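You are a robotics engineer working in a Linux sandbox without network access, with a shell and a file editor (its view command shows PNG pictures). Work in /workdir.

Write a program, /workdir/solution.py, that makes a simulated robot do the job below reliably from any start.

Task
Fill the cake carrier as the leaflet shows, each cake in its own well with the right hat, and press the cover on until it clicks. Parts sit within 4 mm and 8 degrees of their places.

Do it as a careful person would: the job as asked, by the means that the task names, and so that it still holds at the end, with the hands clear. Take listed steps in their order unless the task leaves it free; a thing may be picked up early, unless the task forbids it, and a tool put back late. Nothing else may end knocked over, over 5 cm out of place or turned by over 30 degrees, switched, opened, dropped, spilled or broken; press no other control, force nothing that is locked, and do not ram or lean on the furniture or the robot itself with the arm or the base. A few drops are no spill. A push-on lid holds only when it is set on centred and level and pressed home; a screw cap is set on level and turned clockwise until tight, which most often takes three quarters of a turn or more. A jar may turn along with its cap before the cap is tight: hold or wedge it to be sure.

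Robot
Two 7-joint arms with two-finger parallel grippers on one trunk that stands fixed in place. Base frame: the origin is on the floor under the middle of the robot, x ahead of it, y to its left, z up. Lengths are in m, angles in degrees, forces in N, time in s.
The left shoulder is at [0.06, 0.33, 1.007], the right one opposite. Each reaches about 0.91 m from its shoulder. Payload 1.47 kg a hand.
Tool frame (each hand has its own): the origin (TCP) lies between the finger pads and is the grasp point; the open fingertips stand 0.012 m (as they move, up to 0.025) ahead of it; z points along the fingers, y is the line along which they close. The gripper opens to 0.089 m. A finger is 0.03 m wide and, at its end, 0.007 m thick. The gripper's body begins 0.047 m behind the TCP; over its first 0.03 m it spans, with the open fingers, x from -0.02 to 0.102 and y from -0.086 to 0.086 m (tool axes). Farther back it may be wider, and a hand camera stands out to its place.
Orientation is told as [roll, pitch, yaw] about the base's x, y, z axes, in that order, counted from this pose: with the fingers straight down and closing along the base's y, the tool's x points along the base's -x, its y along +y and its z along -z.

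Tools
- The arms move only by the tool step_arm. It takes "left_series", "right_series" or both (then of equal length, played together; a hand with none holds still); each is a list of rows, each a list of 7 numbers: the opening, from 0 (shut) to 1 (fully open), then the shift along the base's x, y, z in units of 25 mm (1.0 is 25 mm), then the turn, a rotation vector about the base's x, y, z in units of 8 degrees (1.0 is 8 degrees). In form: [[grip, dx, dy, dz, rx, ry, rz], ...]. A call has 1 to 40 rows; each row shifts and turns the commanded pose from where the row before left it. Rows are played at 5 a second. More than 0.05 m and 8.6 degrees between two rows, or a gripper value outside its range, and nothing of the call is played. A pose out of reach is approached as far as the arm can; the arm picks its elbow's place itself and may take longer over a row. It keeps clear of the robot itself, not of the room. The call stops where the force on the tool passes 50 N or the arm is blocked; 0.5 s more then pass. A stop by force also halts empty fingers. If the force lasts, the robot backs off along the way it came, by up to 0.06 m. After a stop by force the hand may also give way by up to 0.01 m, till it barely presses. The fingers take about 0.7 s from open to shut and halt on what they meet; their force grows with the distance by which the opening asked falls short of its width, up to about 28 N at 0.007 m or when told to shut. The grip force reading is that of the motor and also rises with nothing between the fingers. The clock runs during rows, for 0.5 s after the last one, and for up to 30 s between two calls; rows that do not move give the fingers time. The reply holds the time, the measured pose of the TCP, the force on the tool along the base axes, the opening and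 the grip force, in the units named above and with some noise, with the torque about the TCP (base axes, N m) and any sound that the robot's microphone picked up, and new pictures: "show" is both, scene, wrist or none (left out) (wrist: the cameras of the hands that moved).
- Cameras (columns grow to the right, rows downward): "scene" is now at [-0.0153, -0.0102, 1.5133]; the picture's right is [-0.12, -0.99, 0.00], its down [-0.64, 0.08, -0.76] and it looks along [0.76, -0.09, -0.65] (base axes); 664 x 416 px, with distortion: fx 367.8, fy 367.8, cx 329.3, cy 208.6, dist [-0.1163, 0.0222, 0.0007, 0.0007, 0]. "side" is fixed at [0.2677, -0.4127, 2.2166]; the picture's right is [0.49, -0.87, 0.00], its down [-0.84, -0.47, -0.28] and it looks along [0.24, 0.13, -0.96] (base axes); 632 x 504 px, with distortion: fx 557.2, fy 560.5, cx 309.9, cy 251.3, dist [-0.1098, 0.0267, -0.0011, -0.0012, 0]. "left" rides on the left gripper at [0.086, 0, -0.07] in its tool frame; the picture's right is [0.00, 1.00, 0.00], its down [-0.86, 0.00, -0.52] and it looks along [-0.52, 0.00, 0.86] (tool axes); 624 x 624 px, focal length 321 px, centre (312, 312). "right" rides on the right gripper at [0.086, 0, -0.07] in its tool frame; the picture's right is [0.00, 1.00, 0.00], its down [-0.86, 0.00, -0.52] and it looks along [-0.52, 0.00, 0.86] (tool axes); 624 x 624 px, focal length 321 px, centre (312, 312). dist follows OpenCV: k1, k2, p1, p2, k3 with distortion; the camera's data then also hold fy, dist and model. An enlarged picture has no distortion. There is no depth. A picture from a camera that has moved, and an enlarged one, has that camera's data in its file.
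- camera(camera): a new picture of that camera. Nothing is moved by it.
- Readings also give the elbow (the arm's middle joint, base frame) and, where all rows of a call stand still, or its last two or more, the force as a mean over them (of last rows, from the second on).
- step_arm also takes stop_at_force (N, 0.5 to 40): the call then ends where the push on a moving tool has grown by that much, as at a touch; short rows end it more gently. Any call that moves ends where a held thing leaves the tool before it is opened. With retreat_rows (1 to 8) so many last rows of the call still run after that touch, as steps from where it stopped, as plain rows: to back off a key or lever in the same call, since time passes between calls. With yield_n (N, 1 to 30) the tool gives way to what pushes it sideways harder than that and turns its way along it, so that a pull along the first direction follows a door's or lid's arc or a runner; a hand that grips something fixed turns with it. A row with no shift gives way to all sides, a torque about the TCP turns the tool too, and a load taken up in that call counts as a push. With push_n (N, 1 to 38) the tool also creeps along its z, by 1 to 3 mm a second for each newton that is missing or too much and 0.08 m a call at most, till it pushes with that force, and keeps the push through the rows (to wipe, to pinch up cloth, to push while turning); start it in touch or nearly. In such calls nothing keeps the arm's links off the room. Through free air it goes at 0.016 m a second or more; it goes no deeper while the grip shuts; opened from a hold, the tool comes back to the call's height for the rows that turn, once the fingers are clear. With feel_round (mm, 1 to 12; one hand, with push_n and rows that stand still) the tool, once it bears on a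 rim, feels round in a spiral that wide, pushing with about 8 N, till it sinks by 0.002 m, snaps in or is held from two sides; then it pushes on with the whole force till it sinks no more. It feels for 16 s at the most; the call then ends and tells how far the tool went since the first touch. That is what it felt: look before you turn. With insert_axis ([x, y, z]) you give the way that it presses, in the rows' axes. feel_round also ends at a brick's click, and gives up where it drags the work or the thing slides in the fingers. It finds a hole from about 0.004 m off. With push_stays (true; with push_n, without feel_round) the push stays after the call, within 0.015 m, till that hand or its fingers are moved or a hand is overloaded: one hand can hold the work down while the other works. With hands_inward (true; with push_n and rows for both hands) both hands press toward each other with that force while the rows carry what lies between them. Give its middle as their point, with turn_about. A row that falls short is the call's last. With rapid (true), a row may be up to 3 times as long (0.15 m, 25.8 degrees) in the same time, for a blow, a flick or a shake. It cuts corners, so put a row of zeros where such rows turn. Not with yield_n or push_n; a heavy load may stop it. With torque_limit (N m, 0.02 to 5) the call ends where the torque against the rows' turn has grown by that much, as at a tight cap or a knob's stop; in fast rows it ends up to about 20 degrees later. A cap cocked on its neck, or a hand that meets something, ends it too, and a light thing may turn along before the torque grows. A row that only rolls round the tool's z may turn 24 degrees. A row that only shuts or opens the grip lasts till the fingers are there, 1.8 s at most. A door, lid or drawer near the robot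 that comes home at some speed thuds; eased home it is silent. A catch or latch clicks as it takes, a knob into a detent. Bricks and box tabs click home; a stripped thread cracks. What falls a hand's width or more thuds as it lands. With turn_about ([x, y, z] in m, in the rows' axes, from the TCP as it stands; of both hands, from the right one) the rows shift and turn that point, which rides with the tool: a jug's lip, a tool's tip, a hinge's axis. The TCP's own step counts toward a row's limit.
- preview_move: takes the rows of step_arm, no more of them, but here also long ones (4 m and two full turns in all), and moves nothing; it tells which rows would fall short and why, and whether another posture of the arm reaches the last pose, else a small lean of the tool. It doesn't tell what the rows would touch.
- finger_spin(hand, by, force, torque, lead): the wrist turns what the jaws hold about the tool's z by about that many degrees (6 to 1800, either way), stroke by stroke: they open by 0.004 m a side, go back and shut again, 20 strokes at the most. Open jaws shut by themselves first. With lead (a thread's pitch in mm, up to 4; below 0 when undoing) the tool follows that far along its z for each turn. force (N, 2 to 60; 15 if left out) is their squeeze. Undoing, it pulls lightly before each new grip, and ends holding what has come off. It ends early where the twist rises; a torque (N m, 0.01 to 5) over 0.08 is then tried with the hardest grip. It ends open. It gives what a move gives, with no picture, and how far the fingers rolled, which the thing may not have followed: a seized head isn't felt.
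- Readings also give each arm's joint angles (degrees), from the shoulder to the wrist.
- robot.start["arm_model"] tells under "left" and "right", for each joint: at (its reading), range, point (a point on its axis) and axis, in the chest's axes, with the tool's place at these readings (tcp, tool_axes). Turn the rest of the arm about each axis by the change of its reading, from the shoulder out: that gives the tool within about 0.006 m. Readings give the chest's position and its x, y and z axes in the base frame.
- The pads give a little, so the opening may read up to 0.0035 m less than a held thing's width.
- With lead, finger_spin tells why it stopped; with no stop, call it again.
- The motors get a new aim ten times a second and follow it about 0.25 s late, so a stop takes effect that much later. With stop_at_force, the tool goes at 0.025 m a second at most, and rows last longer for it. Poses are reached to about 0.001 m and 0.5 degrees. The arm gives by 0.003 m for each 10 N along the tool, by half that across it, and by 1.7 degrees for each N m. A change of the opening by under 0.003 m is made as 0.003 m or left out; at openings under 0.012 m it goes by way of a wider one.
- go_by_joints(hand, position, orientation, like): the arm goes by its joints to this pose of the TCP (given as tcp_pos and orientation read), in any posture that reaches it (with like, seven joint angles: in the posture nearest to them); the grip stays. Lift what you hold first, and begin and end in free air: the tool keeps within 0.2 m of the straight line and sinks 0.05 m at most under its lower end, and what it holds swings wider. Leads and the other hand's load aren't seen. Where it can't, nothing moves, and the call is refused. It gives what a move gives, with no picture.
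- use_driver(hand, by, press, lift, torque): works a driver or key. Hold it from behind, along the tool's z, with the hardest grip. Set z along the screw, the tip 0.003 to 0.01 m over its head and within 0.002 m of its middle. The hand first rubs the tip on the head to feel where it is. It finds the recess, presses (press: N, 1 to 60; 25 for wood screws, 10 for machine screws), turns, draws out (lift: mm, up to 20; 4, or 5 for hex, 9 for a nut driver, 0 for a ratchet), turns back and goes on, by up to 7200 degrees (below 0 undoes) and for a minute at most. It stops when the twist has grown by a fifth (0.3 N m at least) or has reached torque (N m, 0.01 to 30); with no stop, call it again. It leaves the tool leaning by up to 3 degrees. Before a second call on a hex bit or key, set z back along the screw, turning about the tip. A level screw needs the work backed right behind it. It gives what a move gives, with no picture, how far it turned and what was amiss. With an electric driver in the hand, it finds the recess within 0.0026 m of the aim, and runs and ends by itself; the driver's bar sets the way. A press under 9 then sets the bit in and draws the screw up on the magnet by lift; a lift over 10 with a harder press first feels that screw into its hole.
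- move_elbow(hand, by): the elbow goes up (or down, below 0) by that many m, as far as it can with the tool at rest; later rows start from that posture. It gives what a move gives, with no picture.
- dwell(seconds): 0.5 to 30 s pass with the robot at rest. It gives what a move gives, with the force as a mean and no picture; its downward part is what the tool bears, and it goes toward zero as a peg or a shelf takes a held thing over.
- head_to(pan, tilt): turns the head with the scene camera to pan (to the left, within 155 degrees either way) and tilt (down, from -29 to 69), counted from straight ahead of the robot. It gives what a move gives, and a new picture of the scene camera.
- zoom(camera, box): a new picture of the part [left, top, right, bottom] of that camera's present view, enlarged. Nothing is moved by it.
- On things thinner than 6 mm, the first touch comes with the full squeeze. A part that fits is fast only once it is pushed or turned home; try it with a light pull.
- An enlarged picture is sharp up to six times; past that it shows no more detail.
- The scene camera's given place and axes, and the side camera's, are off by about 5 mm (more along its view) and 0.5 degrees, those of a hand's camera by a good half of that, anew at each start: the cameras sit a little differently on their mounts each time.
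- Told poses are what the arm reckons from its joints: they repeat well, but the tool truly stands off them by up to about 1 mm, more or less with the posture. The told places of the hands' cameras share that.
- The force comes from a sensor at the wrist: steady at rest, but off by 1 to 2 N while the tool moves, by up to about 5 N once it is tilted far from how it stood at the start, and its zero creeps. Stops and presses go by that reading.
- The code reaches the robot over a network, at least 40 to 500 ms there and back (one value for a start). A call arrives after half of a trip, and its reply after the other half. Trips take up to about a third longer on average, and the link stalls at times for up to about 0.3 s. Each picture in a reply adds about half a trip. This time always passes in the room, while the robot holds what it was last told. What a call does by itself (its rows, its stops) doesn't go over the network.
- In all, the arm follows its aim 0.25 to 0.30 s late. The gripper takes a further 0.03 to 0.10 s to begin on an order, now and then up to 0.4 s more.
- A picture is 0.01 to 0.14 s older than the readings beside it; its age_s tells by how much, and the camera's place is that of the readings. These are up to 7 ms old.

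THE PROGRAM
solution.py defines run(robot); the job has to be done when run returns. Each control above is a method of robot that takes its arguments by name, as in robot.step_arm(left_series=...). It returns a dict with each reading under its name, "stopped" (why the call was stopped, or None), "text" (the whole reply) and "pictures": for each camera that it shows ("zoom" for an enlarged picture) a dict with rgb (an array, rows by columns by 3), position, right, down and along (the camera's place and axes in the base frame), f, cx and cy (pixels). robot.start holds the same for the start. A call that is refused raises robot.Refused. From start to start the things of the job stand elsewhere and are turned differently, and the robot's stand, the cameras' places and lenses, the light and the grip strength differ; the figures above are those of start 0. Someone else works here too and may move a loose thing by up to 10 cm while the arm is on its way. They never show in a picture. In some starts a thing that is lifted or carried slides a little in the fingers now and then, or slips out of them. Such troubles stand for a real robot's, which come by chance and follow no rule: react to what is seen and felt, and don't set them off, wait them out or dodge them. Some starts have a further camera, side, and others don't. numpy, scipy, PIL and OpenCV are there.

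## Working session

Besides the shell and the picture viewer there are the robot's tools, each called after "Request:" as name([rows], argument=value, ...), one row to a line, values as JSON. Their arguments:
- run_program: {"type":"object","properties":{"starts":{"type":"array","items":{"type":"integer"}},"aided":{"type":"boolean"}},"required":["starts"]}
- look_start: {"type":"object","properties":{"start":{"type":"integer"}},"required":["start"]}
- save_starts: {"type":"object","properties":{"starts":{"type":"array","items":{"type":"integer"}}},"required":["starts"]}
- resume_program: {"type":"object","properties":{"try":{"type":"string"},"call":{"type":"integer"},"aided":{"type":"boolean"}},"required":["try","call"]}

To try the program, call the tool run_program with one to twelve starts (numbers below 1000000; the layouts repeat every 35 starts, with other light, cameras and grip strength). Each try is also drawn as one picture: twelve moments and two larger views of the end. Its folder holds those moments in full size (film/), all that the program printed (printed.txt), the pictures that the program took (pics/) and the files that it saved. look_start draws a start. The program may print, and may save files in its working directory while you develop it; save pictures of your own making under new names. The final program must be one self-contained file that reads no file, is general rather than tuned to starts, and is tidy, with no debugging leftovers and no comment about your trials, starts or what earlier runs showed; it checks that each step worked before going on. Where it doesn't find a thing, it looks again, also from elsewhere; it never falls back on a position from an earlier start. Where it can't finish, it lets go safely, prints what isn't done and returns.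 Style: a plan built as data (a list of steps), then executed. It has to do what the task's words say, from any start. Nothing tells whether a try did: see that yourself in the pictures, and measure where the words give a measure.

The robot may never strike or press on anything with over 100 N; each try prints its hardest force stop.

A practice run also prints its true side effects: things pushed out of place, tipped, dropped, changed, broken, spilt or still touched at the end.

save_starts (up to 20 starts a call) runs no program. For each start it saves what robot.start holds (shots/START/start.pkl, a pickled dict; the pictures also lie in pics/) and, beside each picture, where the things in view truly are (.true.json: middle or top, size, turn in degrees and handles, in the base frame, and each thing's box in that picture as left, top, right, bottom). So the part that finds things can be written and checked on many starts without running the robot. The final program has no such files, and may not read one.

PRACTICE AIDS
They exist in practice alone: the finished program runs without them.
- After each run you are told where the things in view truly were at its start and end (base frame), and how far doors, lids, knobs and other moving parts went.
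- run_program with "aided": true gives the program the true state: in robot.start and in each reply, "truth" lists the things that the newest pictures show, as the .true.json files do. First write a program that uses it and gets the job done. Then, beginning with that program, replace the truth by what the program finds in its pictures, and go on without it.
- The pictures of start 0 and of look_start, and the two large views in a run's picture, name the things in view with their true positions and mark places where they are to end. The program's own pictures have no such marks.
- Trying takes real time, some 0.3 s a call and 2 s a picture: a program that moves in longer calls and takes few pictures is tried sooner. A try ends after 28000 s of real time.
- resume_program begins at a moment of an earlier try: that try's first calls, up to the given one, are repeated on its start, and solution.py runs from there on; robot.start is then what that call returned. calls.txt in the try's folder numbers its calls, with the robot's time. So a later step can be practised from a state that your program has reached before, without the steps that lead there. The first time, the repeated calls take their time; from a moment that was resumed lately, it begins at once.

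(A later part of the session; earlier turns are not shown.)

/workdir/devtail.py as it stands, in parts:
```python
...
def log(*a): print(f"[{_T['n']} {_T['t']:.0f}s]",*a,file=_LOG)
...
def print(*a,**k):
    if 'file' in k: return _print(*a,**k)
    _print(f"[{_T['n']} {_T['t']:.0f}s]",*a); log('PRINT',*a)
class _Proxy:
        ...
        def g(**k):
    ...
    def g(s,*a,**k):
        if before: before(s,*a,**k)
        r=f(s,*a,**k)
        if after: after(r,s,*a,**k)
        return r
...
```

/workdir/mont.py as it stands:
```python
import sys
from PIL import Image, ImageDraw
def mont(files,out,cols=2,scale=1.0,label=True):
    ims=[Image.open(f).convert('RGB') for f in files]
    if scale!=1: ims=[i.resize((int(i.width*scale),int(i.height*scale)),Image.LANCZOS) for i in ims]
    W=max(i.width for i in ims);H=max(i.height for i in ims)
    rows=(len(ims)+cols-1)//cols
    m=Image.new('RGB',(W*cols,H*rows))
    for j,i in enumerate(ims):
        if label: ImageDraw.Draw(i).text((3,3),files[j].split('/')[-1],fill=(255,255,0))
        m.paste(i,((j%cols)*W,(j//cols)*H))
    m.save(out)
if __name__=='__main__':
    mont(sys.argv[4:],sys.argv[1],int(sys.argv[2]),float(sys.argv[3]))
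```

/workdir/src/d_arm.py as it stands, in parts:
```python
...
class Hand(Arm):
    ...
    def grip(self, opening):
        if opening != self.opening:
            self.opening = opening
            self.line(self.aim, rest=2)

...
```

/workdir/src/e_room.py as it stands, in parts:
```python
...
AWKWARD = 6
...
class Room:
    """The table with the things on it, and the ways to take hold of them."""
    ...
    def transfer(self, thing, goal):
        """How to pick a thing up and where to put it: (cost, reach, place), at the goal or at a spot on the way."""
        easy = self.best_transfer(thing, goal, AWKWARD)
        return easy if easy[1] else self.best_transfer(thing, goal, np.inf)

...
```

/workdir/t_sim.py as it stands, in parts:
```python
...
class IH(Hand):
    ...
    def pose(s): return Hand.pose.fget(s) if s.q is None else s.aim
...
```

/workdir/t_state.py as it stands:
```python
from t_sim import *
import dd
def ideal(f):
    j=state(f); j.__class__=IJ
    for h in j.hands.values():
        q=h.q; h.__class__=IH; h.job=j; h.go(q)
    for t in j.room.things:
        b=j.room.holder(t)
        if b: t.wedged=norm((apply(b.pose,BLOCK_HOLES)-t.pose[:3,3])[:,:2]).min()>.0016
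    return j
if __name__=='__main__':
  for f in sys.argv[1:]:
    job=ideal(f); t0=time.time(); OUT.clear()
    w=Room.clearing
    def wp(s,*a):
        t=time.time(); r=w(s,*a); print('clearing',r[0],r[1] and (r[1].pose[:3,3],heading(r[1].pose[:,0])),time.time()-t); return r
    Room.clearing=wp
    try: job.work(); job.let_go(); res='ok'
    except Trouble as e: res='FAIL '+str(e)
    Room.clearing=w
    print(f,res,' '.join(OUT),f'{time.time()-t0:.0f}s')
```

Request:
run_program(starts=[0,1,2,3,4,5,6,7,9,12,13,17], aided=true)

```text
start 0: the program ran to its end; ended at 1480 s after 722 calls; force stops 0; side effects: none; picture: runs/030_start0/film.png
truly, at the start (base frame, m): teal carrier base middle [0.674, -0.088, 0.751], turned 93.0 degrees; white six well insert middle [0.775, 0.228, 0.761], turned -89.0 degrees; lemon bite cake middle [0.628, 0.232, 0.767], turned -88.0 degrees; blue hat pick middle [0.724, -0.506, 0.75], turned -86.0 degrees; red velvet bite cake middle [0.511, 0.326, 0.767], turned 150.0 degrees; green hat pick middle [0.701, -0.44, 0.75], turned -139.0 degrees; chocolate bite cake middle [0.609, 0.321, 0.767], turned 6.0 degrees; pink hat pick middle [0.544, -0.156, 0.75], turned 0.0 degrees; chocolate bite cake middle [0.611, 0.139, 0.767], turned -40.0 degrees; pink hat pick middle [0.543, -0.594, 0.751], turned 126.0 degrees; red velvet bite cake middle [0.502, 0.13, 0.765], turned -94.0 degrees; green hat pick middle [0.804, -0.297, 0.751], turned -169.0 degrees; lemon bite cake middle [0.531, 0.241, 0.767], turned 4.0 degrees; blue hat pick middle [0.694, -0.239, 0.751], turned -4.0 degrees; clear carrier cover middle [0.86, -0.425, 0.811], turned -162.0 degrees; pick block middle [0.596, -0.377, 0.752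], turned -87.0 degrees
truly, at the end (base frame, m): teal carrier base middle [0.673, -0.088, 0.751], turned 93.0 degrees; white six well insert middle [0.673, -0.088, 0.765], turned -87.0 degrees; lemon bite cake middle [0.717, -0.162, 0.767], turned -96.0 degrees; blue hat pick middle [0.63, -0.014, 0.806], turned -78.0 degrees; red velvet bite cake middle [0.634, -0.09, 0.767], turned 159.0 degrees; green hat pick middle [0.713, -0.086, 0.806], turned -126.0 degrees; chocolate bite cake middle [0.71, -0.011, 0.767], turned -40.0 degrees; pink hat pick middle [0.637, -0.166, 0.806], turned -76.0 degrees; chocolate bite cake middle [0.637, -0.166, 0.767], turned -112.0 degrees; pink hat pick middle [0.711, -0.011, 0.806], turned -50.0 degrees; red velvet bite cake middle [0.713, -0.086, 0.767], turned -144.0 degrees; green hat pick middle [0.634, -0.09, 0.806], turned 107.0 degrees; lemon bite cake middle [0.63, -0.015, 0.767], turned 35.0 degrees; blue hat pick middle [0.717, -0.162, 0.806], turned -61.0 degrees; clear carrier cover middle [0.673, -0.088, 0.816], turned -88.0 degrees; pick block middle [0.596, -0.377, 0.752], turned -87.0 degrees
[125 242s] the grip on the chocolate cake missed
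[179 346s] the chocolate cake slipped out of the fingers
[402 777s] the green hat slipped out of the fingers
[673 1379s] the cover slipped out of the fingers
[691 1417s] no base is to be seen
[701 1437s] no base is to be seen
[711 1456s] no base is to be seen
[721 1478s] no base is to be seen
[722 1480s] Not in place: cover
calls 722 sim 1480s real 1644s cpu 100s

start 1: the program ran to its end; ended at 961 s after 570 calls; force stops 0; side effects: none; picture: runs/030_start1/film.png
truly, at the start (base frame, m): teal carrier base middle [0.615, -0.089, 0.751], turned -88.0 degrees; white six well insert middle [0.694, 0.209, 0.761], turned -97.0 degrees; lemon bite cake middle [0.548, 0.209, 0.767], turned -91.0 degrees; blue hat pick middle [0.449, -0.608, 0.751], turned -148.0 degrees; red velvet bite cake middle [0.43, 0.31, 0.766], turned -106.0 degrees; green hat pick middle [0.814, -0.303, 0.75], turned 157.0 degrees; chocolate bite cake middle [0.56, 0.418, 0.763], turned 99.0 degrees; pink hat pick middle [0.758, -0.026, 0.75], turned -2.0 degrees; chocolate bite cake middle [0.553, 0.139, 0.767], turned -88.0 degrees; pink hat pick middle [0.749, -0.188, 0.75], turned 9.0 degrees; red velvet bite cake middle [0.465, 0.122, 0.767], turned -91.0 degrees; green hat pick middle [0.564, -0.465, 0.75], turned -83.0 degrees; lemon bite cake middle [0.448, 0.216, 0.767], turned -75.0 degrees; blue hat pick middle [0.528, -0.283, 0.757], turned 69.0 degrees; clear carrier cover middle [0.723, -0.457, 0.811], turned -172.0 degrees; small baking sheet middle [0.507, 0.21, 0.742], turned -91.0 degrees
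truly, at the end (base frame, m): teal carrier base middle [0.616, -0.088, 0.751], turned -88.0 degrees; white six well insert middle [0.616, -0.088, 0.765], turned -88.0 degrees; lemon bite cake middle [0.658, -0.163, 0.767], turned -77.0 degrees; blue hat pick middle [0.573, -0.014, 0.806], turned 35.0 degrees; red velvet bite cake middle [0.576, -0.09, 0.767], turned -100.0 degrees; green hat pick middle [0.575, -0.09, 0.806], turned -33.0 degrees; chocolate bite cake middle [0.653, -0.012, 0.767], turned 23.0 degrees; pink hat pick middle [0.653, -0.013, 0.806], turned -138.0 degrees; chocolate bite cake middle [0.579, -0.166, 0.767], turned -158.0 degrees; pink hat pick middle [0.579, -0.166, 0.806], turned -46.0 degrees; red velvet bite cake middle [0.657, -0.088, 0.767], turned -136.0 degrees; green hat pick middle [0.657, -0.088, 0.806], turned -35.0 degrees; lemon bite cake middle [0.573, -0.014, 0.767], turned -33.0 degrees; blue hat pick middle [0.659, -0.163, 0.806], turned -62.0 degrees; clear carrier cover middle [0.616, -0.088, 0.815], turned -88.0 degrees; pick block middle [0.473, -0.387, 0.752], turned -92.0 degrees
[54 88s] the insert slipped out of the fingers
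[420 692s] the blue hat slipped out of the fingers
[570 961s] The carrier is filled and its cover has clicked home.
calls 570 sim 961s real 1108s cpu 76s

start 2: the program ran to its end; ended at 1425 s after 695 calls; force stops 0; side effects: none; picture: runs/030_start2/film.png
truly, at the start (base frame, m): teal carrier base middle [0.582, -0.187, 0.751], turned -9.0 degrees; white six well insert middle [0.69, 0.099, 0.761], turned -93.0 degrees; lemon bite cake middle [0.537, 0.111, 0.767], turned -95.0 degrees; blue hat pick middle [0.455, -0.67, 0.75], turned 116.0 degrees; red velvet bite cake middle [0.524, 0.329, 0.763], turned -114.0 degrees; green hat pick middle [0.387, -0.433, 0.751], turned 108.0 degrees; chocolate bite cake middle [0.74, 0.267, 0.763], turned -161.0 degrees; pink hat pick middle [0.41, -0.331, 0.751], turned -171.0 degrees; chocolate bite cake middle [0.546, -0.013, 0.767], turned 3.0 degrees; pink hat pick middle [0.497, -0.357, 0.751], turned 175.0 degrees; red velvet bite cake middle [0.421, 0.045, 0.767], turned 15.0 degrees; green hat pick middle [0.77, -0.351, 0.75], turned -128.0 degrees; lemon bite cake middle [0.455, 0.117, 0.767], turned -95.0 degrees; blue hat pick middle [0.501, -0.562, 0.75], turned 81.0 degrees; clear carrier cover middle [0.675, -0.528, 0.811], turned -42.0 degrees; pick block middle [0.439, -0.464, 0.752], turned -95.0 degrees
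truly, at the end (base frame, m): teal carrier base middle [0.582, -0.186, 0.751], turned -9.0 degrees; white six well insert middle [0.581, -0.186, 0.765], turned 171.0 degrees; lemon bite cake middle [0.841, -0.406, 0.763], turned -158.0 degrees; blue hat pick middle [0.736, -0.397, 0.751], turned -84.0 degrees; red velvet bite cake middle [0.588, -0.146, 0.767], turned 150.0 degrees; green hat pick middle [0.387, -0.433, 0.751], turned 108.0 degrees; chocolate bite cake middle [0.513, -0.134, 0.767], turned -154.0 degrees; pink hat pick middle [0.41, -0.331, 0.751], turned -171.0 degrees; chocolate bite cake middle [0.649, -0.237, 0.767], turned -32.0 degrees; pink hat pick middle [0.497, -0.357, 0.751], turned 175.0 degrees; red velvet bite cake middle [0.576, -0.225, 0.767], turned 40.0 degrees; green hat pick middle [0.77, -0.351, 0.75], turned -128.0 degrees; lemon bite cake middle [0.5, -0.214, 0.767], turned -115.0 degrees; blue hat pick middle [0.501, -0.562, 0.75], turned 81.0 degrees; clear carrier cover middle [0.675, -0.528, 0.811], turned -42.0 degrees; pick block middle [0.439, -0.464, 0.752], turned -95.0 degrees
[179 346s] the lemon cake slipped out of the fingers
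[268 514s] the chocolate cake slipped out of the fingers
[399 762s] the blue hat slipped out of the fingers
[506 994s] the blue hat is not where it was
[566 1123s] the blue hat is not where it was
[615 1235s] the grip on the blue hat missed
[685 1403s] the chocolate cake slipped out of the fingers
[695 1425s] Not in place: chocolate cake, lemon cake, blue hat, pink hat, green hat, green hat, pink hat, blue hat, cover
calls 695 sim 1425s real 1573s cpu 133s

start 3: the program ran to its end; ended at 2613 s after 1306 calls; force stops 0; side effects: none; picture: runs/030_start3/film.png
truly, at the start (base frame, m): teal carrier base middle [0.698, -0.08, 0.751], turned 71.0 degrees; white six well insert middle [0.732, 0.239, 0.761], turned -99.0 degrees; lemon bite cake middle [0.572, 0.227, 0.767], turned -91.0 degrees; blue hat pick middle [0.599, -0.582, 0.75], turned -108.0 degrees; red velvet bite cake middle [0.463, 0.372, 0.766], turned -134.0 degrees; green hat pick middle [0.458, -0.435, 0.751], turned -6.0 degrees; chocolate bite cake middle [0.59, 0.437, 0.763], turned 161.0 degrees; pink hat pick middle [0.462, -0.566, 0.75], turned 41.0 degrees; chocolate bite cake middle [0.57, 0.139, 0.767], turned -91.0 degrees; pink hat pick middle [0.419, -0.393, 0.75], turned 80.0 degrees; red velvet bite cake middle [0.462, 0.158, 0.767], turned -174.0 degrees; green hat pick middle [0.498, -0.209, 0.759], turned -179.0 degrees; lemon bite cake middle [0.442, 0.231, 0.765], turned 166.0 degrees; blue hat pick middle [0.745, -0.545, 0.75], turned -81.0 degrees; clear carrier cover middle [0.732, -0.384, 0.811], turned -178.0 degrees; pick block middle [0.507, -0.367, 0.752], turned -91.0 degrees
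truly, at the end (base frame, m): teal carrier base middle [0.699, -0.079, 0.751], turned 71.0 degrees; white six well insert middle [0.699, -0.079, 0.765], turned -109.0 degrees; lemon bite cake middle [0.713, -0.165, 0.767], turned 163.0 degrees; blue hat pick middle [0.713, -0.165, 0.806], turned -82.0 degrees; red velvet bite cake middle [0.738, -0.094, 0.767], turned 75.0 degrees; green hat pick middle [0.662, -0.067, 0.806], turned -174.0 degrees; chocolate bite cake middle [0.638, -0.138, 0.767], turned 30.0 degrees; pink hat pick middle [0.638, -0.139, 0.806], turned -111.0 degrees; chocolate bite cake middle [0.763, -0.021, 0.767], turned -68.0 degrees; pink hat pick middle [0.763, -0.022, 0.806], turned -18.0 degrees; red velvet bite cake middle [0.662, -0.067, 0.767], turned 102.0 degrees; green hat pick middle [0.737, -0.094, 0.806], turned -115.0 degrees; lemon bite cake middle [0.687, 0.005, 0.767], turned 128.0 degrees; blue hat pick middle [0.686, 0.006, 0.806], turned -136.0 degrees; clear carrier cover middle [0.699, -0.079, 0.815], turned -109.0 degrees; pick block middle [0.507, -0.367, 0.752], turned -91.0 degrees
[58 106s] the insert slipped out of the fingers
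[128 218s] the lemon cake slipped out of the fingers
[333 575s] the lemon cake slipped out of the fingers
[614 1111s] the pink hat slipped out of the fingers
[683 1262s] the pink hat is not where it was
[875 1716s] there is no way to take the pink hat
[1069 2147s] the grip on the lemon cake missed
[1306 2613s] The carrier is filled and its cover has clicked home.
calls 1306 sim 2613s real 2871s cpu 181s

start 4: the program ran to its end; ended at 2394 s after 1196 calls; force stops 0; side effects: none; picture: runs/030_start4/film.png
truly, at the start (base frame, m): teal carrier base middle [0.659, -0.071, 0.751], turned 177.0 degrees; white six well insert middle [0.774, 0.298, 0.761], turned -84.0 degrees; lemon bite cake middle [0.628, 0.291, 0.767], turned -17.0 degrees; blue hat pick middle [0.486, -0.261, 0.75], turned 105.0 degrees; red velvet bite cake middle [0.483, 0.375, 0.766], turned -114.0 degrees; green hat pick middle [0.497, -0.16, 0.75], turned -2.0 degrees; chocolate bite cake middle [0.618, 0.392, 0.767], turned 1.0 degrees; pink hat pick middle [0.765, 0.072, 0.75], turned -90.0 degrees; chocolate bite cake middle [0.607, 0.205, 0.767], turned -90.0 degrees; pink hat pick middle [0.472, -0.107, 0.75], turned -11.0 degrees; red velvet bite cake middle [0.513, 0.162, 0.767], turned -154.0 degrees; green hat pick middle [0.49, -0.028, 0.751], turned 1.0 degrees; lemon bite cake middle [0.526, 0.294, 0.767], turned -90.0 degrees; blue hat pick middle [0.486, -0.362, 0.75], turned 134.0 degrees; clear carrier cover middle [0.784, -0.353, 0.811], turned 160.0 degrees; small baking sheet middle [0.567, 0.293, 0.742], turned -90.0 degrees
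truly, at the end (base frame, m): teal carrier base middle [0.659, -0.07, 0.751], turned 177.0 degrees; white six well insert middle [0.66, -0.07, 0.765], turned 177.0 degrees; lemon bite cake middle [0.583, -0.107, 0.767], turned -73.0 degrees; blue hat pick middle [0.739, -0.033, 0.806], turned -165.0 degrees; red velvet bite cake middle [0.662, -0.03, 0.767], turned 120.0 degrees; green hat pick middle [0.662, -0.03, 0.806], turned -69.0 degrees; chocolate bite cake middle [0.586, -0.026, 0.767], turned -46.0 degrees; pink hat pick middle [0.735, -0.114, 0.806], turned -133.0 degrees; chocolate bite cake middle [0.735, -0.114, 0.767], turned -66.0 degrees; pink hat pick middle [0.586, -0.026, 0.806], turned -50.0 degrees; red velvet bite cake middle [0.658, -0.109, 0.767], turned -100.0 degrees; green hat pick middle [0.659, -0.109, 0.806], turned 170.0 degrees; lemon bite cake middle [0.739, -0.033, 0.767], turned -144.0 degrees; blue hat pick middle [0.584, -0.107, 0.806], turned -153.0 degrees; clear carrier cover middle [0.677, -0.047, 0.831], turned 177.0 degrees; pick block middle [0.557, -0.324, 0.752], turned -89.0 degrees
[180 307s] the lemon cake slipped out of the fingers
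[367 638s] the green hat slipped out of the fingers
[476 853s] there is no way to take the red velvet cake
[616 1173s] there is no way to take the green hat
[653 1255s] there is no way to take the green hat
[967 1936s] the green hat is not where it was
[1141 2310s] the cover slipped out of the fingers
[1158 2336s] no base is to be seen
[1168 2355s] no base is to be seen
[1178 2372s] no base is to be seen
[1188 2392s] no base is to be seen
[1189 2394s] Not in place: cover
calls 1189 sim 2394s real 2686s cpu 182s

start 5: the program did not end by itself; ended at 892 s after 438 calls; force stops 0; side effects: none; picture: runs/030_start5/film.png
truly, at the start (base frame, m): teal carrier base middle [0.726, -0.09, 0.751], turned -91.0 degrees; white six well insert middle [0.815, 0.236, 0.761], turned 87.0 degrees; lemon bite cake middle [0.679, 0.207, 0.767], turned -94.0 degrees; blue hat pick middle [0.538, -0.141, 0.751], turned 15.0 degrees; red velvet bite cake middle [0.596, 0.362, 0.765], turned -124.0 degrees; green hat pick middle [0.508, -0.414, 0.751], turned -142.0 degrees; chocolate bite cake middle [0.686, 0.295, 0.767], turned -94.0 degrees; pink hat pick middle [0.608, -0.015, 0.751], turned -37.0 degrees; chocolate bite cake middle [0.656, 0.12, 0.767], turned -8.0 degrees; pink hat pick middle [0.496, -0.525, 0.751], turned 57.0 degrees; red velvet bite cake middle [0.59, 0.126, 0.767], turned -94.0 degrees; green hat pick middle [0.642, -0.601, 0.751], turned -171.0 degrees; lemon bite cake middle [0.556, 0.223, 0.766], turned -138.0 degrees; blue hat pick middle [0.602, -0.153, 0.75], turned -137.0 degrees; clear carrier cover middle [0.838, -0.448, 0.811], turned 57.0 degrees; pick block middle [0.564, -0.387, 0.752], turned -94.0 degrees
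truly, at the end (base frame, m): teal carrier base middle [0.725, -0.09, 0.751], turned -92.0 degrees; white six well insert middle [0.725, -0.09, 0.765], turned 89.0 degrees; lemon bite cake middle [0.688, -0.013, 0.767], turned -61.0 degrees; blue hat pick middle [0.762, -0.167, 0.806], turned -68.0 degrees; red velvet bite cake middle [0.685, -0.089, 0.767], turned -143.0 degrees; green hat pick middle [0.685, -0.089, 0.806], turned -46.0 degrees; chocolate bite cake middle [0.768, -0.016, 0.767], turned -134.0 degrees; pink hat pick middle [0.683, -0.165, 0.806], turned -89.0 degrees; chocolate bite cake middle [0.683, -0.165, 0.767], turned -70.0 degrees; pink hat pick middle [0.768, -0.016, 0.806], turned 96.0 degrees; red velvet bite cake middle [0.765, -0.091, 0.767], turned -107.0 degrees; green hat pick middle [0.765, -0.091, 0.806], turned 0.0 degrees; lemon bite cake middle [0.763, -0.167, 0.767], turned -144.0 degrees; blue hat pick middle [0.687, -0.013, 0.806], turned -80.0 degrees; clear carrier cover middle [0.838, -0.448, 0.811], turned 57.0 degrees; pick block middle [0.564, -0.387, 0.752], turned -94.0 degrees

start 6: the program ran to its end; ended at 2003 s after 1026 calls; force stops 0; side effects: none; picture: runs/030_start6/film.png
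truly, at the start (base frame, m): teal carrier base middle [0.625, -0.177, 0.751], turned -95.0 degrees; white six well insert middle [0.737, 0.141, 0.761], turned -93.0 degrees; lemon bite cake middle [0.604, 0.128, 0.767], turned -95.0 degrees; blue hat pick middle [0.509, -0.379, 0.78], turned -171.0 degrees; red velvet bite cake middle [0.504, 0.212, 0.767], turned -120.0 degrees; green hat pick middle [0.445, -0.615, 0.757], turned 158.0 degrees; chocolate bite cake middle [0.611, 0.215, 0.767], turned -95.0 degrees; pink hat pick middle [0.639, -0.701, 0.75], turned 155.0 degrees; chocolate bite cake middle [0.596, 0.04, 0.767], turned -95.0 degrees; pink hat pick middle [0.717, -0.277, 0.758], turned 107.0 degrees; red velvet bite cake middle [0.487, -0.035, 0.763], turned 102.0 degrees; green hat pick middle [0.418, -0.421, 0.751], turned -44.0 degrees; lemon bite cake middle [0.522, 0.135, 0.767], turned -95.0 degrees; blue hat pick middle [0.786, -0.38, 0.751], turned 60.0 degrees; clear carrier cover middle [0.647, -0.471, 0.811], turned -97.0 degrees; pick block middle [0.491, -0.451, 0.752], turned -101.0 degrees
truly, at the end (base frame, m): teal carrier base middle [0.627, -0.177, 0.751], turned -95.0 degrees; white six well insert middle [0.627, -0.177, 0.765], turned -94.0 degrees; lemon bite cake middle [0.662, -0.256, 0.767], turned -110.0 degrees; blue hat pick middle [0.663, -0.256, 0.806], turned -103.0 degrees; red velvet bite cake middle [0.588, -0.176, 0.767], turned -121.0 degrees; green hat pick middle [0.668, -0.18, 0.806], turned 55.0 degrees; chocolate bite cake middle [0.673, -0.104, 0.767], turned -132.0 degrees; pink hat pick middle [0.673, -0.103, 0.806], turned -57.0 degrees; chocolate bite cake middle [0.583, -0.25, 0.767], turned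 -169.0 degrees; pink hat pick middle [0.583, -0.251, 0.806], turned -53.0 degrees; red velvet bite cake middle [0.668, -0.18, 0.767], turned 51.0 degrees; green hat pick middle [0.588, -0.176, 0.806], turned 3.0 degrees; lemon bite cake middle [0.593, -0.098, 0.767], turned -63.0 degrees; blue hat pick middle [0.594, -0.099, 0.806], turned -120.0 degrees; clear carrier cover middle [0.627, -0.177, 0.815], turned 85.0 degrees; pick block middle [0.497, -0.47, 0.752], turned -110.0 degrees
[72 148s] the grip on the insert missed
[148 286s] the lemon cake slipped out of the fingers
[303 567s] the red velvet cake slipped out of the fingers
[368 678s] the red velvet cake does not go into its place
[399 743s] the red velvet cake does not go into its place
[459 860s] the red velvet cake does not go into its place
[661 1264s] the blue hat is not where it was
[729 1402s] there is no way to take the blue hat
[1024 2002s] The carrier is filled and its cover has clicked home.
calls 1024 sim 2002s real 2233s cpu 168s

start 7: the program ran to its end; ended at 2261 s after 995 calls; force stops 0; side effects: none; picture: runs/030_start7/film.png
truly, at the start (base frame, m): teal carrier base middle [0.673, 0.038, 0.751], turned 25.0 degrees; white six well insert middle [0.744, 0.359, 0.761], turned -87.0 degrees; lemon bite cake middle [0.585, 0.352, 0.767], turned -78.0 degrees; blue hat pick middle [0.693, -0.17, 0.75], turned -174.0 degrees; red velvet bite cake middle [0.486, 0.421, 0.767], turned -78.0 degrees; green hat pick middle [0.661, -0.371, 0.75], turned 147.0 degrees; chocolate bite cake middle [0.599, 0.524, 0.763], turned 141.0 degrees; pink hat pick middle [0.53, -0.369, 0.751], turned 162.0 degrees; chocolate bite cake middle [0.577, 0.275, 0.767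], turned -157.0 degrees; pink hat pick middle [0.591, -0.457, 0.75], turned 61.0 degrees; red velvet bite cake middle [0.507, 0.228, 0.767], turned 30.0 degrees; green hat pick middle [0.537, -0.153, 0.751], turned -22.0 degrees; lemon bite cake middle [0.505, 0.335, 0.767], turned -78.0 degrees; blue hat pick middle [0.676, -0.3, 0.751], turned -153.0 degrees; clear carrier cover middle [0.854, -0.273, 0.811], turned -8.0 degrees; pick block middle [0.604, -0.273, 0.752], turned -84.0 degrees
truly, at the end (base frame, m): teal carrier base middle [0.693, 0.059, 0.751], turned 24.0 degrees; white six well insert middle [0.693, 0.059, 0.765], turned -157.0 degrees; lemon bite cake middle [0.749, 0.126, 0.767], turned -160.0 degrees; blue hat pick middle [0.64, -0.009, 0.806], turned -45.0 degrees; red velvet bite cake middle [0.71, 0.022, 0.767], turned -159.0 degrees; green hat pick middle [0.711, 0.022, 0.806], turned -74.0 degrees; chocolate bite cake middle [0.78, 0.052, 0.767], turned 83.0 degrees; pink hat pick middle [0.78, 0.052, 0.806], turned -44.0 degrees; chocolate bite cake middle [0.608, 0.068, 0.767], turned 180.0 degrees; pink hat pick middle [0.608, 0.068, 0.806], turned 119.0 degrees; red velvet bite cake middle [0.678, 0.098, 0.767], turned -82.0 degrees; green hat pick middle [0.667, 0.106, 0.81], turned -130.0 degrees; lemon bite cake middle [0.641, -0.008, 0.767], turned -81.0 degrees; blue hat pick middle [0.753, 0.121, 0.808], turned -98.0 degrees; clear carrier cover middle [0.728, -0.008, 0.833], turned 40.0 degrees; pick block middle [0.604, -0.273, 0.752], turned -84.0 degrees
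[100 212s] the red velvet cake slipped out of the fingers
[211 439s] there is no way to take the red velvet cake
[251 517s] the red velvet cake is not where it was
[299 609s] the red velvet cake is not where it was
[391 801s] the grip on the chocolate cake missed
[631 1372s] the pink hat slipped out of the fingers
[681 1492s] the pink hat slipped out of the fingers
[853 1934s] the right arm stopped: stopped (right hand): the held thing left the tool; the commanded pose is now the measured one
[897 2040s] the cover slipped out of the fingers
[930 2114s] the cover is not where it was
[958 2181s] the cover is not where it was
[991 2254s] the cover is not where it was
[993 2261s] Not in place: cover
calls 993 sim 2261s real 2488s cpu 160s

start 9: the program did not end by itself; ended at 991 s after 483 calls; force stops 0; side effects: none; picture: runs/030_start9/film.png
truly, at the start (base frame, m): teal carrier base middle [0.703, -0.053, 0.751], turned 168.0 degrees; white six well insert middle [0.797, 0.245, 0.761], turned -86.0 degrees; lemon bite cake middle [0.609, 0.257, 0.767], turned -87.0 degrees; blue hat pick middle [0.859, -0.49, 0.751], turned -96.0 degrees; red velvet bite cake middle [0.534, 0.399, 0.766], turned 142.0 degrees; green hat pick middle [0.525, -0.445, 0.751], turned -135.0 degrees; chocolate bite cake middle [0.613, 0.4, 0.766], turned 127.0 degrees; pink hat pick middle [0.538, -0.359, 0.759], turned -97.0 degrees; chocolate bite cake middle [0.615, 0.169, 0.767], turned -87.0 degrees; pink hat pick middle [0.496, -0.27, 0.75], turned 99.0 degrees; red velvet bite cake middle [0.506, 0.127, 0.767], turned -53.0 degrees; green hat pick middle [0.732, -0.526, 0.751], turned -168.0 degrees; lemon bite cake middle [0.527, 0.252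, 0.767], turned -87.0 degrees; blue hat pick middle [0.661, -0.436, 0.75], turned -177.0 degrees; clear carrier cover middle [0.791, -0.335, 0.811], turned -176.0 degrees; small baking sheet middle [0.568, 0.255, 0.742], turned -87.0 degrees
truly, at the end (base frame, m): teal carrier base middle [0.704, -0.051, 0.751], turned 168.0 degrees; white six well insert middle [0.704, -0.051, 0.765], turned 168.0 degrees; lemon bite cake middle [0.787, -0.028, 0.767], turned -138.0 degrees; blue hat pick middle [0.787, -0.029, 0.806], turned -134.0 degrees; red velvet bite cake middle [0.713, -0.011, 0.767], turned 53.0 degrees; green hat pick middle [0.713, -0.011, 0.806], turned -64.0 degrees; chocolate bite cake middle [0.638, 0.005, 0.767], turned 112.0 degrees; pink hat pick middle [0.772, -0.105, 0.806], turned -76.0 degrees; chocolate bite cake middle [0.771, -0.105, 0.767], turned -102.0 degrees; pink hat pick middle [0.639, 0.005, 0.806], turned 22.0 degrees; red velvet bite cake middle [0.696, -0.089, 0.767], turned -29.0 degrees; green hat pick middle [0.697, -0.088, 0.806], turned 16.0 degrees; lemon bite cake middle [0.622, -0.074, 0.767], turned -126.0 degrees; blue hat pick middle [0.621, -0.074, 0.806], turned -52.0 degrees; clear carrier cover middle [0.793, -0.335, 0.811], turned -176.0 degrees; small baking sheet middle [0.568, 0.255, 0.742], turned -87.0 degrees
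[258 519s] the blue hat slipped out of the fingers

start 12: the program ran to its end; ended at 798 s after 473 calls; force stops 0; side effects: none; picture: runs/030_start12/film.png
truly, at the start (base frame, m): teal carrier base middle [0.689, 0.001, 0.751], turned -83.0 degrees; white six well insert middle [0.762, 0.345, 0.761], turned -91.0 degrees; lemon bite cake middle [0.6, 0.287, 0.767], turned -83.0 degrees; blue hat pick middle [0.524, 0.085, 0.751], turned -2.0 degrees; red velvet bite cake middle [0.484, 0.355, 0.767], turned -11.0 degrees; green hat pick middle [0.519, -0.173, 0.75], turned -169.0 degrees; chocolate bite cake middle [0.601, 0.418, 0.767], turned 16.0 degrees; pink hat pick middle [0.571, -0.129, 0.751], turned -101.0 degrees; chocolate bite cake middle [0.631, 0.183, 0.767], turned -107.0 degrees; pink hat pick middle [0.496, -0.008, 0.75], turned 63.0 degrees; red velvet bite cake middle [0.508, 0.181, 0.767], turned -15.0 degrees; green hat pick middle [0.885, 0.083, 0.75], turned -69.0 degrees; lemon bite cake middle [0.475, 0.261, 0.765], turned -5.0 degrees; blue hat pick middle [0.829, -0.128, 0.75], turned 119.0 degrees; clear carrier cover middle [0.822, -0.358, 0.811], turned 116.0 degrees; small baking sheet middle [0.559, 0.282, 0.742], turned -83.0 degrees
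truly, at the end (base frame, m): teal carrier base middle [0.69, -0.001, 0.751], turned -83.0 degrees; white six well insert middle [0.69, -0.002, 0.765], turned -83.0 degrees; lemon bite cake middle [0.721, -0.515, 0.763], turned 157.0 degrees; blue hat pick middle [0.524, 0.085, 0.751], turned -2.0 degrees; red velvet bite cake middle [0.484, 0.355, 0.767], turned -11.0 degrees; green hat pick middle [0.519, -0.173, 0.75], turned -169.0 degrees; chocolate bite cake middle [0.721, 0.079, 0.768], turned -66.0 degrees; pink hat pick middle [0.571, -0.129, 0.751], turned -101.0 degrees; chocolate bite cake middle [0.697, 0.329, 0.763], turned -72.0 degrees; pink hat pick middle [0.496, -0.008, 0.75], turned 63.0 degrees; red velvet bite cake middle [0.786, 0.259, 0.763], turned 1.0 degrees; green hat pick middle [0.885, 0.083, 0.75], turned -69.0 degrees; lemon bite cake middle [0.475, 0.261, 0.765], turned -5.0 degrees; blue hat pick middle [0.829, -0.128, 0.75], turned 119.0 degrees; clear carrier cover middle [0.822, -0.358, 0.811], turned 116.0 degrees; pick block middle [0.616, -0.31, 0.752], turned -83.0 degrees
[57 104s] the insert slipped out of the fingers
[214 352s] the chocolate cake slipped out of the fingers
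[287 485s] the right arm stopped: stopped (right hand): the held thing left the tool; the commanded pose is now the measured one
[367 622s] the chocolate cake slipped out of the fingers
[432 734s] there is no way to take the chocolate cake
[472 795s] there is no way to take the chocolate cake
[473 798s] Not in place: lemon cake, red velvet cake, chocolate cake, chocolate cake, red velvet cake, lemon cake, pink hat, green hat, blue hat, blue hat, green hat, pink hat, cover
calls 473 sim 798s real 798s cpu 96s

start 13: the program ran to its end; ended at 1915 s after 928 calls; force stops 0; side effects: none; picture: runs/030_start13/film.png
truly, at the start (base frame, m): teal carrier base middle [0.61, -0.169, 0.751], turned -99.0 degrees; white six well insert middle [0.699, 0.091, 0.761], turned -93.0 degrees; lemon bite cake middle [0.57, 0.116, 0.767], turned -75.0 degrees; blue hat pick middle [0.402, -0.426, 0.76], turned -100.0 degrees; red velvet bite cake middle [0.458, 0.264, 0.767], turned 154.0 degrees; green hat pick middle [0.406, -0.203, 0.75], turned 11.0 degrees; chocolate bite cake middle [0.56, 0.219, 0.767], turned -95.0 degrees; pink hat pick middle [0.659, -0.638, 0.751], turned -100.0 degrees; chocolate bite cake middle [0.543, 0.044, 0.767], turned -95.0 degrees; pink hat pick middle [0.502, -0.387, 0.751], turned -7.0 degrees; red velvet bite cake middle [0.424, 0.002, 0.766], turned 105.0 degrees; green hat pick middle [0.536, -0.655, 0.751], turned 15.0 degrees; lemon bite cake middle [0.47, 0.139, 0.767], turned -95.0 degrees; blue hat pick middle [0.408, -0.355, 0.759], turned -108.0 degrees; clear carrier cover middle [0.612, -0.477, 0.811], turned -96.0 degrees; small baking sheet middle [0.511, 0.135, 0.742], turned -95.0 degrees
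truly, at the end (base frame, m): teal carrier base middle [0.612, -0.168, 0.751], turned -99.0 degrees; white six well insert middle [0.612, -0.168, 0.765], turned -99.0 degrees; lemon bite cake middle [0.64, -0.249, 0.767], turned -94.0 degrees; blue hat pick middle [0.639, -0.25, 0.806], turned -72.0 degrees; red velvet bite cake middle [0.574, -0.161, 0.767], turned 127.0 degrees; green hat pick middle [0.652, -0.173, 0.806], turned 131.0 degrees; chocolate bite cake middle [0.664, -0.1, 0.767], turned -139.0 degrees; pink hat pick middle [0.664, -0.1, 0.806], turned 40.0 degrees; chocolate bite cake middle [0.561, -0.237, 0.767], turned 150.0 degrees; pink hat pick middle [0.561, -0.236, 0.806], turned -31.0 degrees; red velvet bite cake middle [0.652, -0.174, 0.767], turned 45.0 degrees; green hat pick middle [0.574, -0.161, 0.806], turned -78.0 degrees; lemon bite cake middle [0.585, -0.086, 0.767], turned -125.0 degrees; blue hat pick middle [0.585, -0.085, 0.806], turned 42.0 degrees; clear carrier cover middle [0.612, -0.168, 0.815], turned 81.0 degrees; pick block middle [0.441, -0.456, 0.752], turned -95.0 degrees
[259 480s] the pink hat slipped out of the fingers
[466 878s] the green hat slipped out of the fingers
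[656 1290s] the blue hat slipped out of the fingers
[828 1676s] the pink hat is not where it was
[926 1915s] The carrier is filled and its cover has clicked home.
calls 926 sim 1915s real 2148s cpu 121s

start 17: the program ran to its end; ended at 1335 s after 755 calls; force stops 0; side effects: none; picture: runs/030_start17/film.png
truly, at the start (base frame, m): teal carrier base middle [0.717, -0.179, 0.751], turned 92.0 degrees; white six well insert middle [0.796, 0.117, 0.761], turned -91.0 degrees; lemon bite cake middle [0.648, 0.153, 0.767], turned -93.0 degrees; blue hat pick middle [0.49, -0.36, 0.751], turned 112.0 degrees; red velvet bite cake middle [0.554, 0.267, 0.767], turned -95.0 degrees; green hat pick middle [0.555, -0.298, 0.751], turned 152.0 degrees; chocolate bite cake middle [0.635, 0.259, 0.767], turned -122.0 degrees; pink hat pick middle [0.615, -0.588, 0.78], turned 163.0 degrees; chocolate bite cake middle [0.659, 0.037, 0.767], turned 142.0 degrees; pink hat pick middle [0.521, -0.638, 0.751], turned -125.0 degrees; red velvet bite cake middle [0.55, 0.038, 0.767], turned 23.0 degrees; green hat pick middle [0.561, -0.248, 0.75], turned 38.0 degrees; lemon bite cake middle [0.53, 0.155, 0.766], turned 68.0 degrees; blue hat pick middle [0.599, -0.446, 0.78], turned 1.0 degrees; clear carrier cover middle [0.843, -0.502, 0.811], turned 161.0 degrees; small baking sheet middle [0.607, 0.155, 0.742], turned -93.0 degrees
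truly, at the end (base frame, m): teal carrier base middle [0.718, -0.179, 0.751], turned 92.0 degrees; white six well insert middle [0.718, -0.179, 0.765], turned -88.0 degrees; lemon bite cake middle [0.76, -0.254, 0.767], turned 158.0 degrees; blue hat pick middle [0.676, -0.104, 0.806], turned -45.0 degrees; red velvet bite cake middle [0.678, -0.181, 0.767], turned -103.0 degrees; green hat pick middle [0.758, -0.179, 0.806], turned -34.0 degrees; chocolate bite cake middle [0.755, -0.103, 0.767], turned -163.0 degrees; pink hat pick middle [0.681, -0.256, 0.806], turned 177.0 degrees; chocolate bite cake middle [0.68, -0.256, 0.767], turned 88.0 degrees; pink hat pick middle [0.756, -0.102, 0.806], turned -144.0 degrees; red velvet bite cake middle [0.759, -0.179, 0.767], turned -19.0 degrees; green hat pick middle [0.679, -0.181, 0.806], turned 36.0 degrees; lemon bite cake middle [0.676, -0.104, 0.767], turned 61.0 degrees; blue hat pick middle [0.76, -0.254, 0.806], turned 25.0 degrees; clear carrier cover middle [0.718, -0.179, 0.815], turned -88.0 degrees; pick block middle [0.6, -0.471, 0.752], turned -87.0 degrees
[644 1142s] the grip on the pink hat missed
[754 1335s] The carrier is filled and its cover has clicked home.
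calls 754 sim 1335s real 1693s cpu 124s
```

```bash
cd /workdir; for s in 5 9; do tail -4 runs/030_start$s/log.txt | cut -c1-200; tail -5 runs/030_start$s/printed.txt; tail -2 runs/030_start$s/calls.txt | cut -c1-200; ls -la --time-style=full-iso runs/030_start$s | head -12; done
```

```text
[438 892s]   sees True blue hat q0.91 at [ 0.688 -0.014  0.809] tilt 0 err [ 0.6 -1.1  2.7] ttilt 0
[438 892s]   sees True green hat q0.91 at [ 0.685 -0.089  0.807] tilt 0 err [0.5 0.1 1.2] ttilt 0
[438 892s]   sees True pink hat q0.89 at [ 0.683 -0.164  0.811] tilt 0 err [0.3 0.6 4.7] ttilt 0
[438 892s] DO cover
437 891.7 s step_arm
438 892.0 s zoom
total 1812
drwxr-xr-x  6 agent agent    4096 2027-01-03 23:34:24.624584346 +0000 .
drwxr-xr-x 82 agent agent    4096 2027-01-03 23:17:56.540542670 +0000 ..
-rw-r--r--  1 agent agent    9012 1970-01-01 00:00:00.000000000 +0000 calls.txt
drwxr-xr-x  2 agent agent    4096 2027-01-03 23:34:24.512584341 +0000 film
-rw-r--r--  1 agent agent 1680029 1970-01-01 00:00:00.000000000 +0000 film.png
-rw-r--r--  1 agent agent   20230 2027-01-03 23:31:59.381030870 +0000 log.txt
drwxr-xr-x  2 agent agent    4096 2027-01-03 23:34:03.784583467 +0000 pics
-rw-r--r--  1 agent agent       0 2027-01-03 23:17:24.896638760 +0000 printed.txt
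-rw-r--r--  1 agent agent   99572 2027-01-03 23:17:24.515787658 +0000 solution.py
drwxr-xr-x  2 agent agent    4096 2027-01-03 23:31:59.381030870 +0000 st
drwxr-xr-x  2 agent agent   12288 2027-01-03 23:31:59.222922027 +0000 v
[483 990s]   sees True green hat q0.90 at [ 0.697 -0.088  0.809] tilt 0 err [0.  0.3 2.8] ttilt 0
[483 990s]   sees True pink hat q0.89 at [0.639 0.005 0.809] tilt 1 err [-0.  -0.1  2.6] ttilt 0
[483 990s]   sees True blue hat q0.86 at [ 0.621 -0.075  0.806] tilt 1 err [ 0.1 -0.6  0.1] ttilt 0
[483 990s] DO cover
[258 519s] the blue hat slipped out of the fingers
482 989.8 s step_arm
483 990.4 s zoom
total 1644
drwxr-xr-x  6 agent agent    4096 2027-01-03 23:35:57.981705230 +0000 .
drwxr-xr-x 82 agent agent    4096 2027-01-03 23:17:56.540542670 +0000 ..
-rw-r--r--  1 agent agent   10017 1970-01-01 00:00:00.000000000 +0000 calls.txt
drwxr-xr-x  2 agent agent    4096 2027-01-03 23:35:57.876588279 +0000 film
-rw-r--r--  1 agent agent 1493070 1970-01-01 00:00:00.000000000 +0000 film.png
-rw-r--r--  1 agent agent   24267 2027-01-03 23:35:35.286608837 +0000 log.txt
drwxr-xr-x  2 agent agent   12288 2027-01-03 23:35:34.700587302 +0000 pics
-rw-r--r--  1 agent agent      51 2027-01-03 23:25:52.484915105 +0000 printed.txt
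-rw-r--r--  1 agent agent   99572 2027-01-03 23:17:53.904542559 +0000 solution.py
drwxr-xr-x  2 agent agent    4096 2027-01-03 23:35:35.286608837 +0000 st
drwxr-xr-x  2 agent agent   12288 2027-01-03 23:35:35.112587319 +0000 v
```

```bash
cd /workdir && free -m; cat /sys/fs/cgroup/memory.max /sys/fs/cgroup/memory.events 2>/dev/null; for s in 1 13; do ls -ld --time-style=full-iso runs/030_start$s/{log.txt,pics,film} | cut -c30-; done; cat > a.py <<'E'
from t_state import *
import resource
f=sorted(glob.glob('runs/030_start5/st/*cover.pkl'))[-1]
job=ideal(f); g=Room.picks
Room.picks=lambda r,th,d=AWKWARD:[p for p in g(r,th,d) if 7<=p.grip.cost<=7.9]
t=time.time(); cover=next(t for t in job.room.things if t.kind=='cover')
r=job.room.transfer(cover,job.plan[-1].place); print(r[0],time.time()-t,resource.getrusage(0).ru_maxrss/1e3)
E
python a.py
```

```text
               total        used        free      shared  buff/cache   available
Mem:            3984         366        2874          13         982        3618
Swap:              0           0           0
6 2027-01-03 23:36:54.584590671 +0000 runs/030_start1/film
9 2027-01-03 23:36:25.208589432 +0000 runs/030_start1/log.txt
8 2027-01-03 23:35:50.888587984 +0000 runs/030_start1/pics
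6 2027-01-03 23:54:04.160634097 +0000 runs/030_start13/film
4 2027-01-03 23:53:13.652631966 +0000 runs/030_start13/log.txt
8 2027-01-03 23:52:28.204630049 +0000 runs/030_start13/pics
11.236706000401256 2.182325601577759 1629.7
```

```bash
cd /workdir && cat > lg.sh <<'E'
#!/bin/sh
# lg.sh run a b [grep -v pattern]
awk -F'[][ ]' -v a=$2 -v b=$3 '$2>=a && $2<=b' runs/$1/log.txt | grep -v "guesses\|found \(base\|leaf\|block\|sheet\)\|LET GO\|${4:-sees True cover}" | sed 's/  */ /g; s/\[ /[/g; s/ \]/]/g; s/; the commanded pose[^[]*//; s/ [0-9]*s\]/]/; s/the force on the tool changed by as much as was asked/force/' | cut -c1-${W:-150}
E
chmod +x lg.sh; ./lg.sh 030_start6 125 150; echo; ./lg.sh 030_start6 285 500 "hat\|cover\|sees True \(base\|insert\|lemon\|choc\)"
```

```text
[126] lower short 0.5 xy [0.3 0.1] ang 0.3 F [0.3 0.6 -0.9] w 0.0601
[130] sees True insert q0.96 at [0.625 -0.177 0.765] tilt 0 err [0.3 -0.3 -0.1] ttilt 0 dyaw -0.3
[132] DO lemon cake
[132] transfer lemon cake [0.603 0.128 0.771] 0.7 right lean 10 w0.045 cost 0.5 tool-tilt 11 
[132] transfer lemon cake [0.522 0.136 0.77] 1.0 right lean 25 w0.045 cost 0.6 tool-tilt 27 
[132] transfer lemon cake [0.603 0.128 0.771] 0.7 right lean 10 w0.045 cost 0.5 tool-tilt 11 
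[139] sees True lemon cake q0.90 at [0.604 0.128 0.768] tilt 1 err [0.2 -0.5 0.9] ttilt 0
[142] lower short 0.8 xy [-0.1 0.2] ang 0.3 F [0.4 0.2 -0.5] w 0.0663
[144] ! step_arm stopped in row 1 (right hand): the held thing left the tool[] [[0.0, 0.6, 0.2], [0.5, 0.6, 0.1]]
[145] ! step_arm stopped in row 4 (right hand): the held thing left the tool[] [[-0.1, 0.7, 0.0], [0.6, 0.4, -0.1]]
[148] NOT HOLDING 0.0419 0.0
[148] PRINT the lemon cake slipped out of the fingers
[150] NOT HOLDING 0.0419 0.2

[285] ! step_arm stopped in row 21 (left hand): force[] [[-0.7, 0.4, 0.6], [0.2, -0.5, 0.2]]
[285] lower short 2.9 xy [0.4 -0.1] ang 0.4 F [-0.7 0.4 0.6] w 0.0449
[291] DO red velvet cake
[291] transfer red velvet cake [0.503 0.213 0.769] 1.2 left lean 10 w0.045 cost 0.6 tool-tilt 10 
[295] sees True red velvet cake q0.98 at [0.504 0.212 0.767] tilt 1 err [-0.3 0.1 0.5] ttilt 0
[298] lower short 0.7 xy [-0. 0.] ang 0.5 F [-1.1 0.2 0.5] w 0.0663
[299] ! step_arm stopped in row 3 (left hand): the held thing left the tool[] [[-0.9, 0.3, 0.6], [0.5, -0.1, 0.4]]
[300] ! step_arm stopped in row 5 (left hand): the held thing left the tool[] [[-0.8, 0.2, -0.1], [0.5, 0.3, 0.1]]
[303] NOT HOLDING 0.0432 0.0
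[303] PRINT the red velvet cake slipped out of the fingers
[305] NOT HOLDING 0.0432 0.0
[307] NOT HOLDING 0.0432 0.1
[311] SURVEY
[320] REVIEW
[323] sees True red velvet cake q1.00 at [0.667 -0.18 0.767] tilt 0 err [1.1 -0.2 0.2] ttilt 0
[327] closer red velvet cake [0.503 0.21 0.775] 1 ['red velvet cake q0.85 at [0.504 0.21 0.769] tilt 23 err [0.4 -1.3 2.1] ttilt 0']
[327] found red velvet cake q0.85 at [0.504 0.21 0.769] tilt 23 err [0.4 -1.3 2.1] ttilt 0
[327] found lemon cake q1.00 at [0.522 0.136 0.768] tilt 1 err [-0.1 0.8 1.2] ttilt 0
[350] sees True block q0.56 at [0.492 -0.451 0.752] tilt 0 err [1. -0.1 0.] ttilt 0
[350] DO red velvet cake
[350] transfer red velvet cake [0.505 0.21 0.771] 1.5 left lean 10 w0.045 cost 0.6 tool-tilt 14 
[355] sees True red velvet cake q0.94 at [0.505 0.211 0.768] tilt 3 err [0.7 -0.1 0.6] ttilt 0
[355] transfer red velvet cake [0.505 0.211 0.77] 2.0 left lean 25 w0.045 cost 1.0 tool-tilt 25 
[358] sees True red velvet cake q0.65 at [0.502 0.212 0.761] tilt 3 err [-1.5 1. -6.4] ttilt 0
[361] lower short -0.2 xy [-0.2 -0.1] ang 0.3 F [-1.1 0. 0.1] w 0.066
[366] hold True red velvet cake q0.76 at [0.588 -0.175 0.853] tilt 2 err [-0.7 -0.3 0.3] ttilt 3 shift [4.6 0.3 -5.1] [-1.3 1.4 0.4] w 0.0439 2.4
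[368] PRINT the red velvet cake does not go into its place
[371] hold True red velvet cake q0.77 at [0.503 0.212 0.839] tilt 2 err [-0.3 -0.2 -0.6] ttilt 2 shift [-0.3 0.1 0.4] [-0.8 0.5 0.9] w 0.0439 2.4
[374] ! step_arm stopped in row 20 (left hand): force[] [[-1.0, 0.1, -0.1], [0.0, -0.1, 0.1]]
[374] lower short 5.7 xy [0.4 -0.1] ang 0.4 F [-1. 0.1 -0.1] w 0.0439
[377] hold True red velvet cake q0.68 at [0.502 0.212 0.842] tilt 1 err [-0.6 0. 0.2] ttilt 1 shift [0.5 0. -1.2] [-1.5 2. 1.2] w 0.0439 2.2
[380] ! step_arm stopped in row 20 (left hand): force[] [[-1.2, 0.0, -0.6], [0.1, -0.1, 0.0]]
[380] lower short 6.0 xy [0.5 -0.1] ang 0.4 F [-1.2 0. -0.6] w 0.0439
[383] hold True red velvet cake q0.69 at [0.502 0.212 0.841] tilt 1 err [-0.2 -0.2 0.1] ttilt 1 shift [0.2 0.1 -0.5] [-1.4 2. 1.1] w 0.0439 2.2
[386] ! step_arm stopped in row 19 (left hand): force[] [[-1.1, 0.0, -0.3], [0.2, 0.0, 0.2]]
[386] lower short 5.5 xy [-1.1 -0.1] ang 0.3 F [-1.1 0. -0.3] w 0.0439
[389] hold True red velvet cake q0.70 at [0.502 0.212 0.841] tilt 2 err [-1.2 0.2 -0.6] ttilt 1 shift [-0.7 -0.3 -0.9] [-0.2 1.4 0.6] w 0.0439 1.9
[392] ! step_arm stopped in row 20 (left hand): force[] [[-1.0, 0.1, -0.1], [0.0, 0.3, 0.2]]
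[392] lower short 5.1 xy [0.4 0.1] ang 0.5 F [-1. 0.1 -0.1] w 0.0439
[395] hold True red velvet cake q0.56 at [0.502 0.212 0.842] tilt 2 err [-0.8 0.7 -0.7] ttilt 1 shift [0.8 0. -1.4] [-0.1 1.6 0.1] w 0.0439 1.8
[398] ! step_arm stopped in row 20 (left hand): force[] [[-1.2, 0.0, -0.4], [0.1, 0.2, 0.1]]
[398] lower short 5.5 xy [-0.8 -0.1] ang 0.1 F [-1.2 0. -0.4] w 0.0439
[399] PRINT the red velvet cake does not go into its place
[402] hold True red velvet cake q0.75 at [0.508 0.33 0.843] tilt 1 err [-1.3 0. -1.2] ttilt 3 shift [-0.3 0.1 -0.3] [-0.3 0.8 0.3] w 0.0439 2.1
[405] lower short 0.4 xy [0.4 -0.4] ang 0.3 F [-1.4 0.1 -0.5] w 0.0439
[409] SURVEY
[418] REVIEW
[421] sees True red velvet cake q1.00 at [0.667 -0.18 0.767] tilt 0 err [1.2 -0.4 0.1] ttilt 0
[421] found red velvet cake q0.79 at [0.509 0.328 0.767] tilt 1 err [-1. -0.8 3.6] ttilt 0
[421] found lemon cake q1.00 at [0.522 0.136 0.767] tilt 1 err [-0.4 0.5 -0.3] ttilt 0
[443] sees True block q0.52 at [0.492 -0.451 0.752] tilt 0 err [0.7 -0.2 0.] ttilt 0
[443] DO red velvet cake
[443] transfer red velvet cake [0.509 0.328 0.769] 2.3 left lean 10 w0.045 cost 1.0 tool-tilt 9 
[448] sees True red velvet cake q0.81 at [0.506 0.329 0.757] tilt 5 err [-3.7 0.2 -5.8] ttilt 0
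[451] lower short 0.2 xy [0.3 0.3] ang 0.3 F [-1.3 -0.2 0.] w 0.0657
[457] hold True red velvet cake q0.69 at [0.587 -0.176 0.851] tilt 4 err [-2.3 -0.5 -1.2] ttilt 4 shift [1.2 0.4 -3.5] [-4.7 -1.2 1.1] w 0.0446 2.8
[459] PRINT the red velvet cake does not go into its place
[463] hold True red velvet cake q0.63 at [0.507 0.328 0.837] tilt 6 err [-1. 0.5 -1.5] ttilt 4 shift [0.8 -0.5 -0.5] [0.8 0.4 1.2] w 0.0446 2.7
[466] ! step_arm stopped in row 20 (left hand): force[] [[-1.3, 0.1, -0.3], [0.3, 0.6, 0.1]]
[466] lower short 2.9 xy [-0.6 0.3] ang 0.4 F [-1.3 0.1 -0.3] w 0.0439
[470] SURVEY
[479] REVIEW
[482] sees True red velvet cake q0.98 at [0.667 -0.181 0.767] tilt 0 err [1.2 -0.6 0.] ttilt 0
[482] found red velvet cake q0.76 at [0.507 0.327 0.767] tilt 1 err [-0.9 -0.6 3.9] ttilt 0
[482] found lemon cake q1.00 at [0.522 0.136 0.767] tilt 2 err [-0.1 0.5 -0.4] ttilt 0
```

```bash
cd /workdir && V=runs/030_start6/v; python mont.py pics/m.png 4 0.55 $V/0295_sees*.jpg $V/0355_sees*.jpg $V/0358_sees*.jpg $V/0448_sees*.jpg $V/0457_hold*.jpg $(ls $V/05[01]*_sees_red*.jpg | head -2) $V/0327_closer*.jpg
```

```text
(no output)
```

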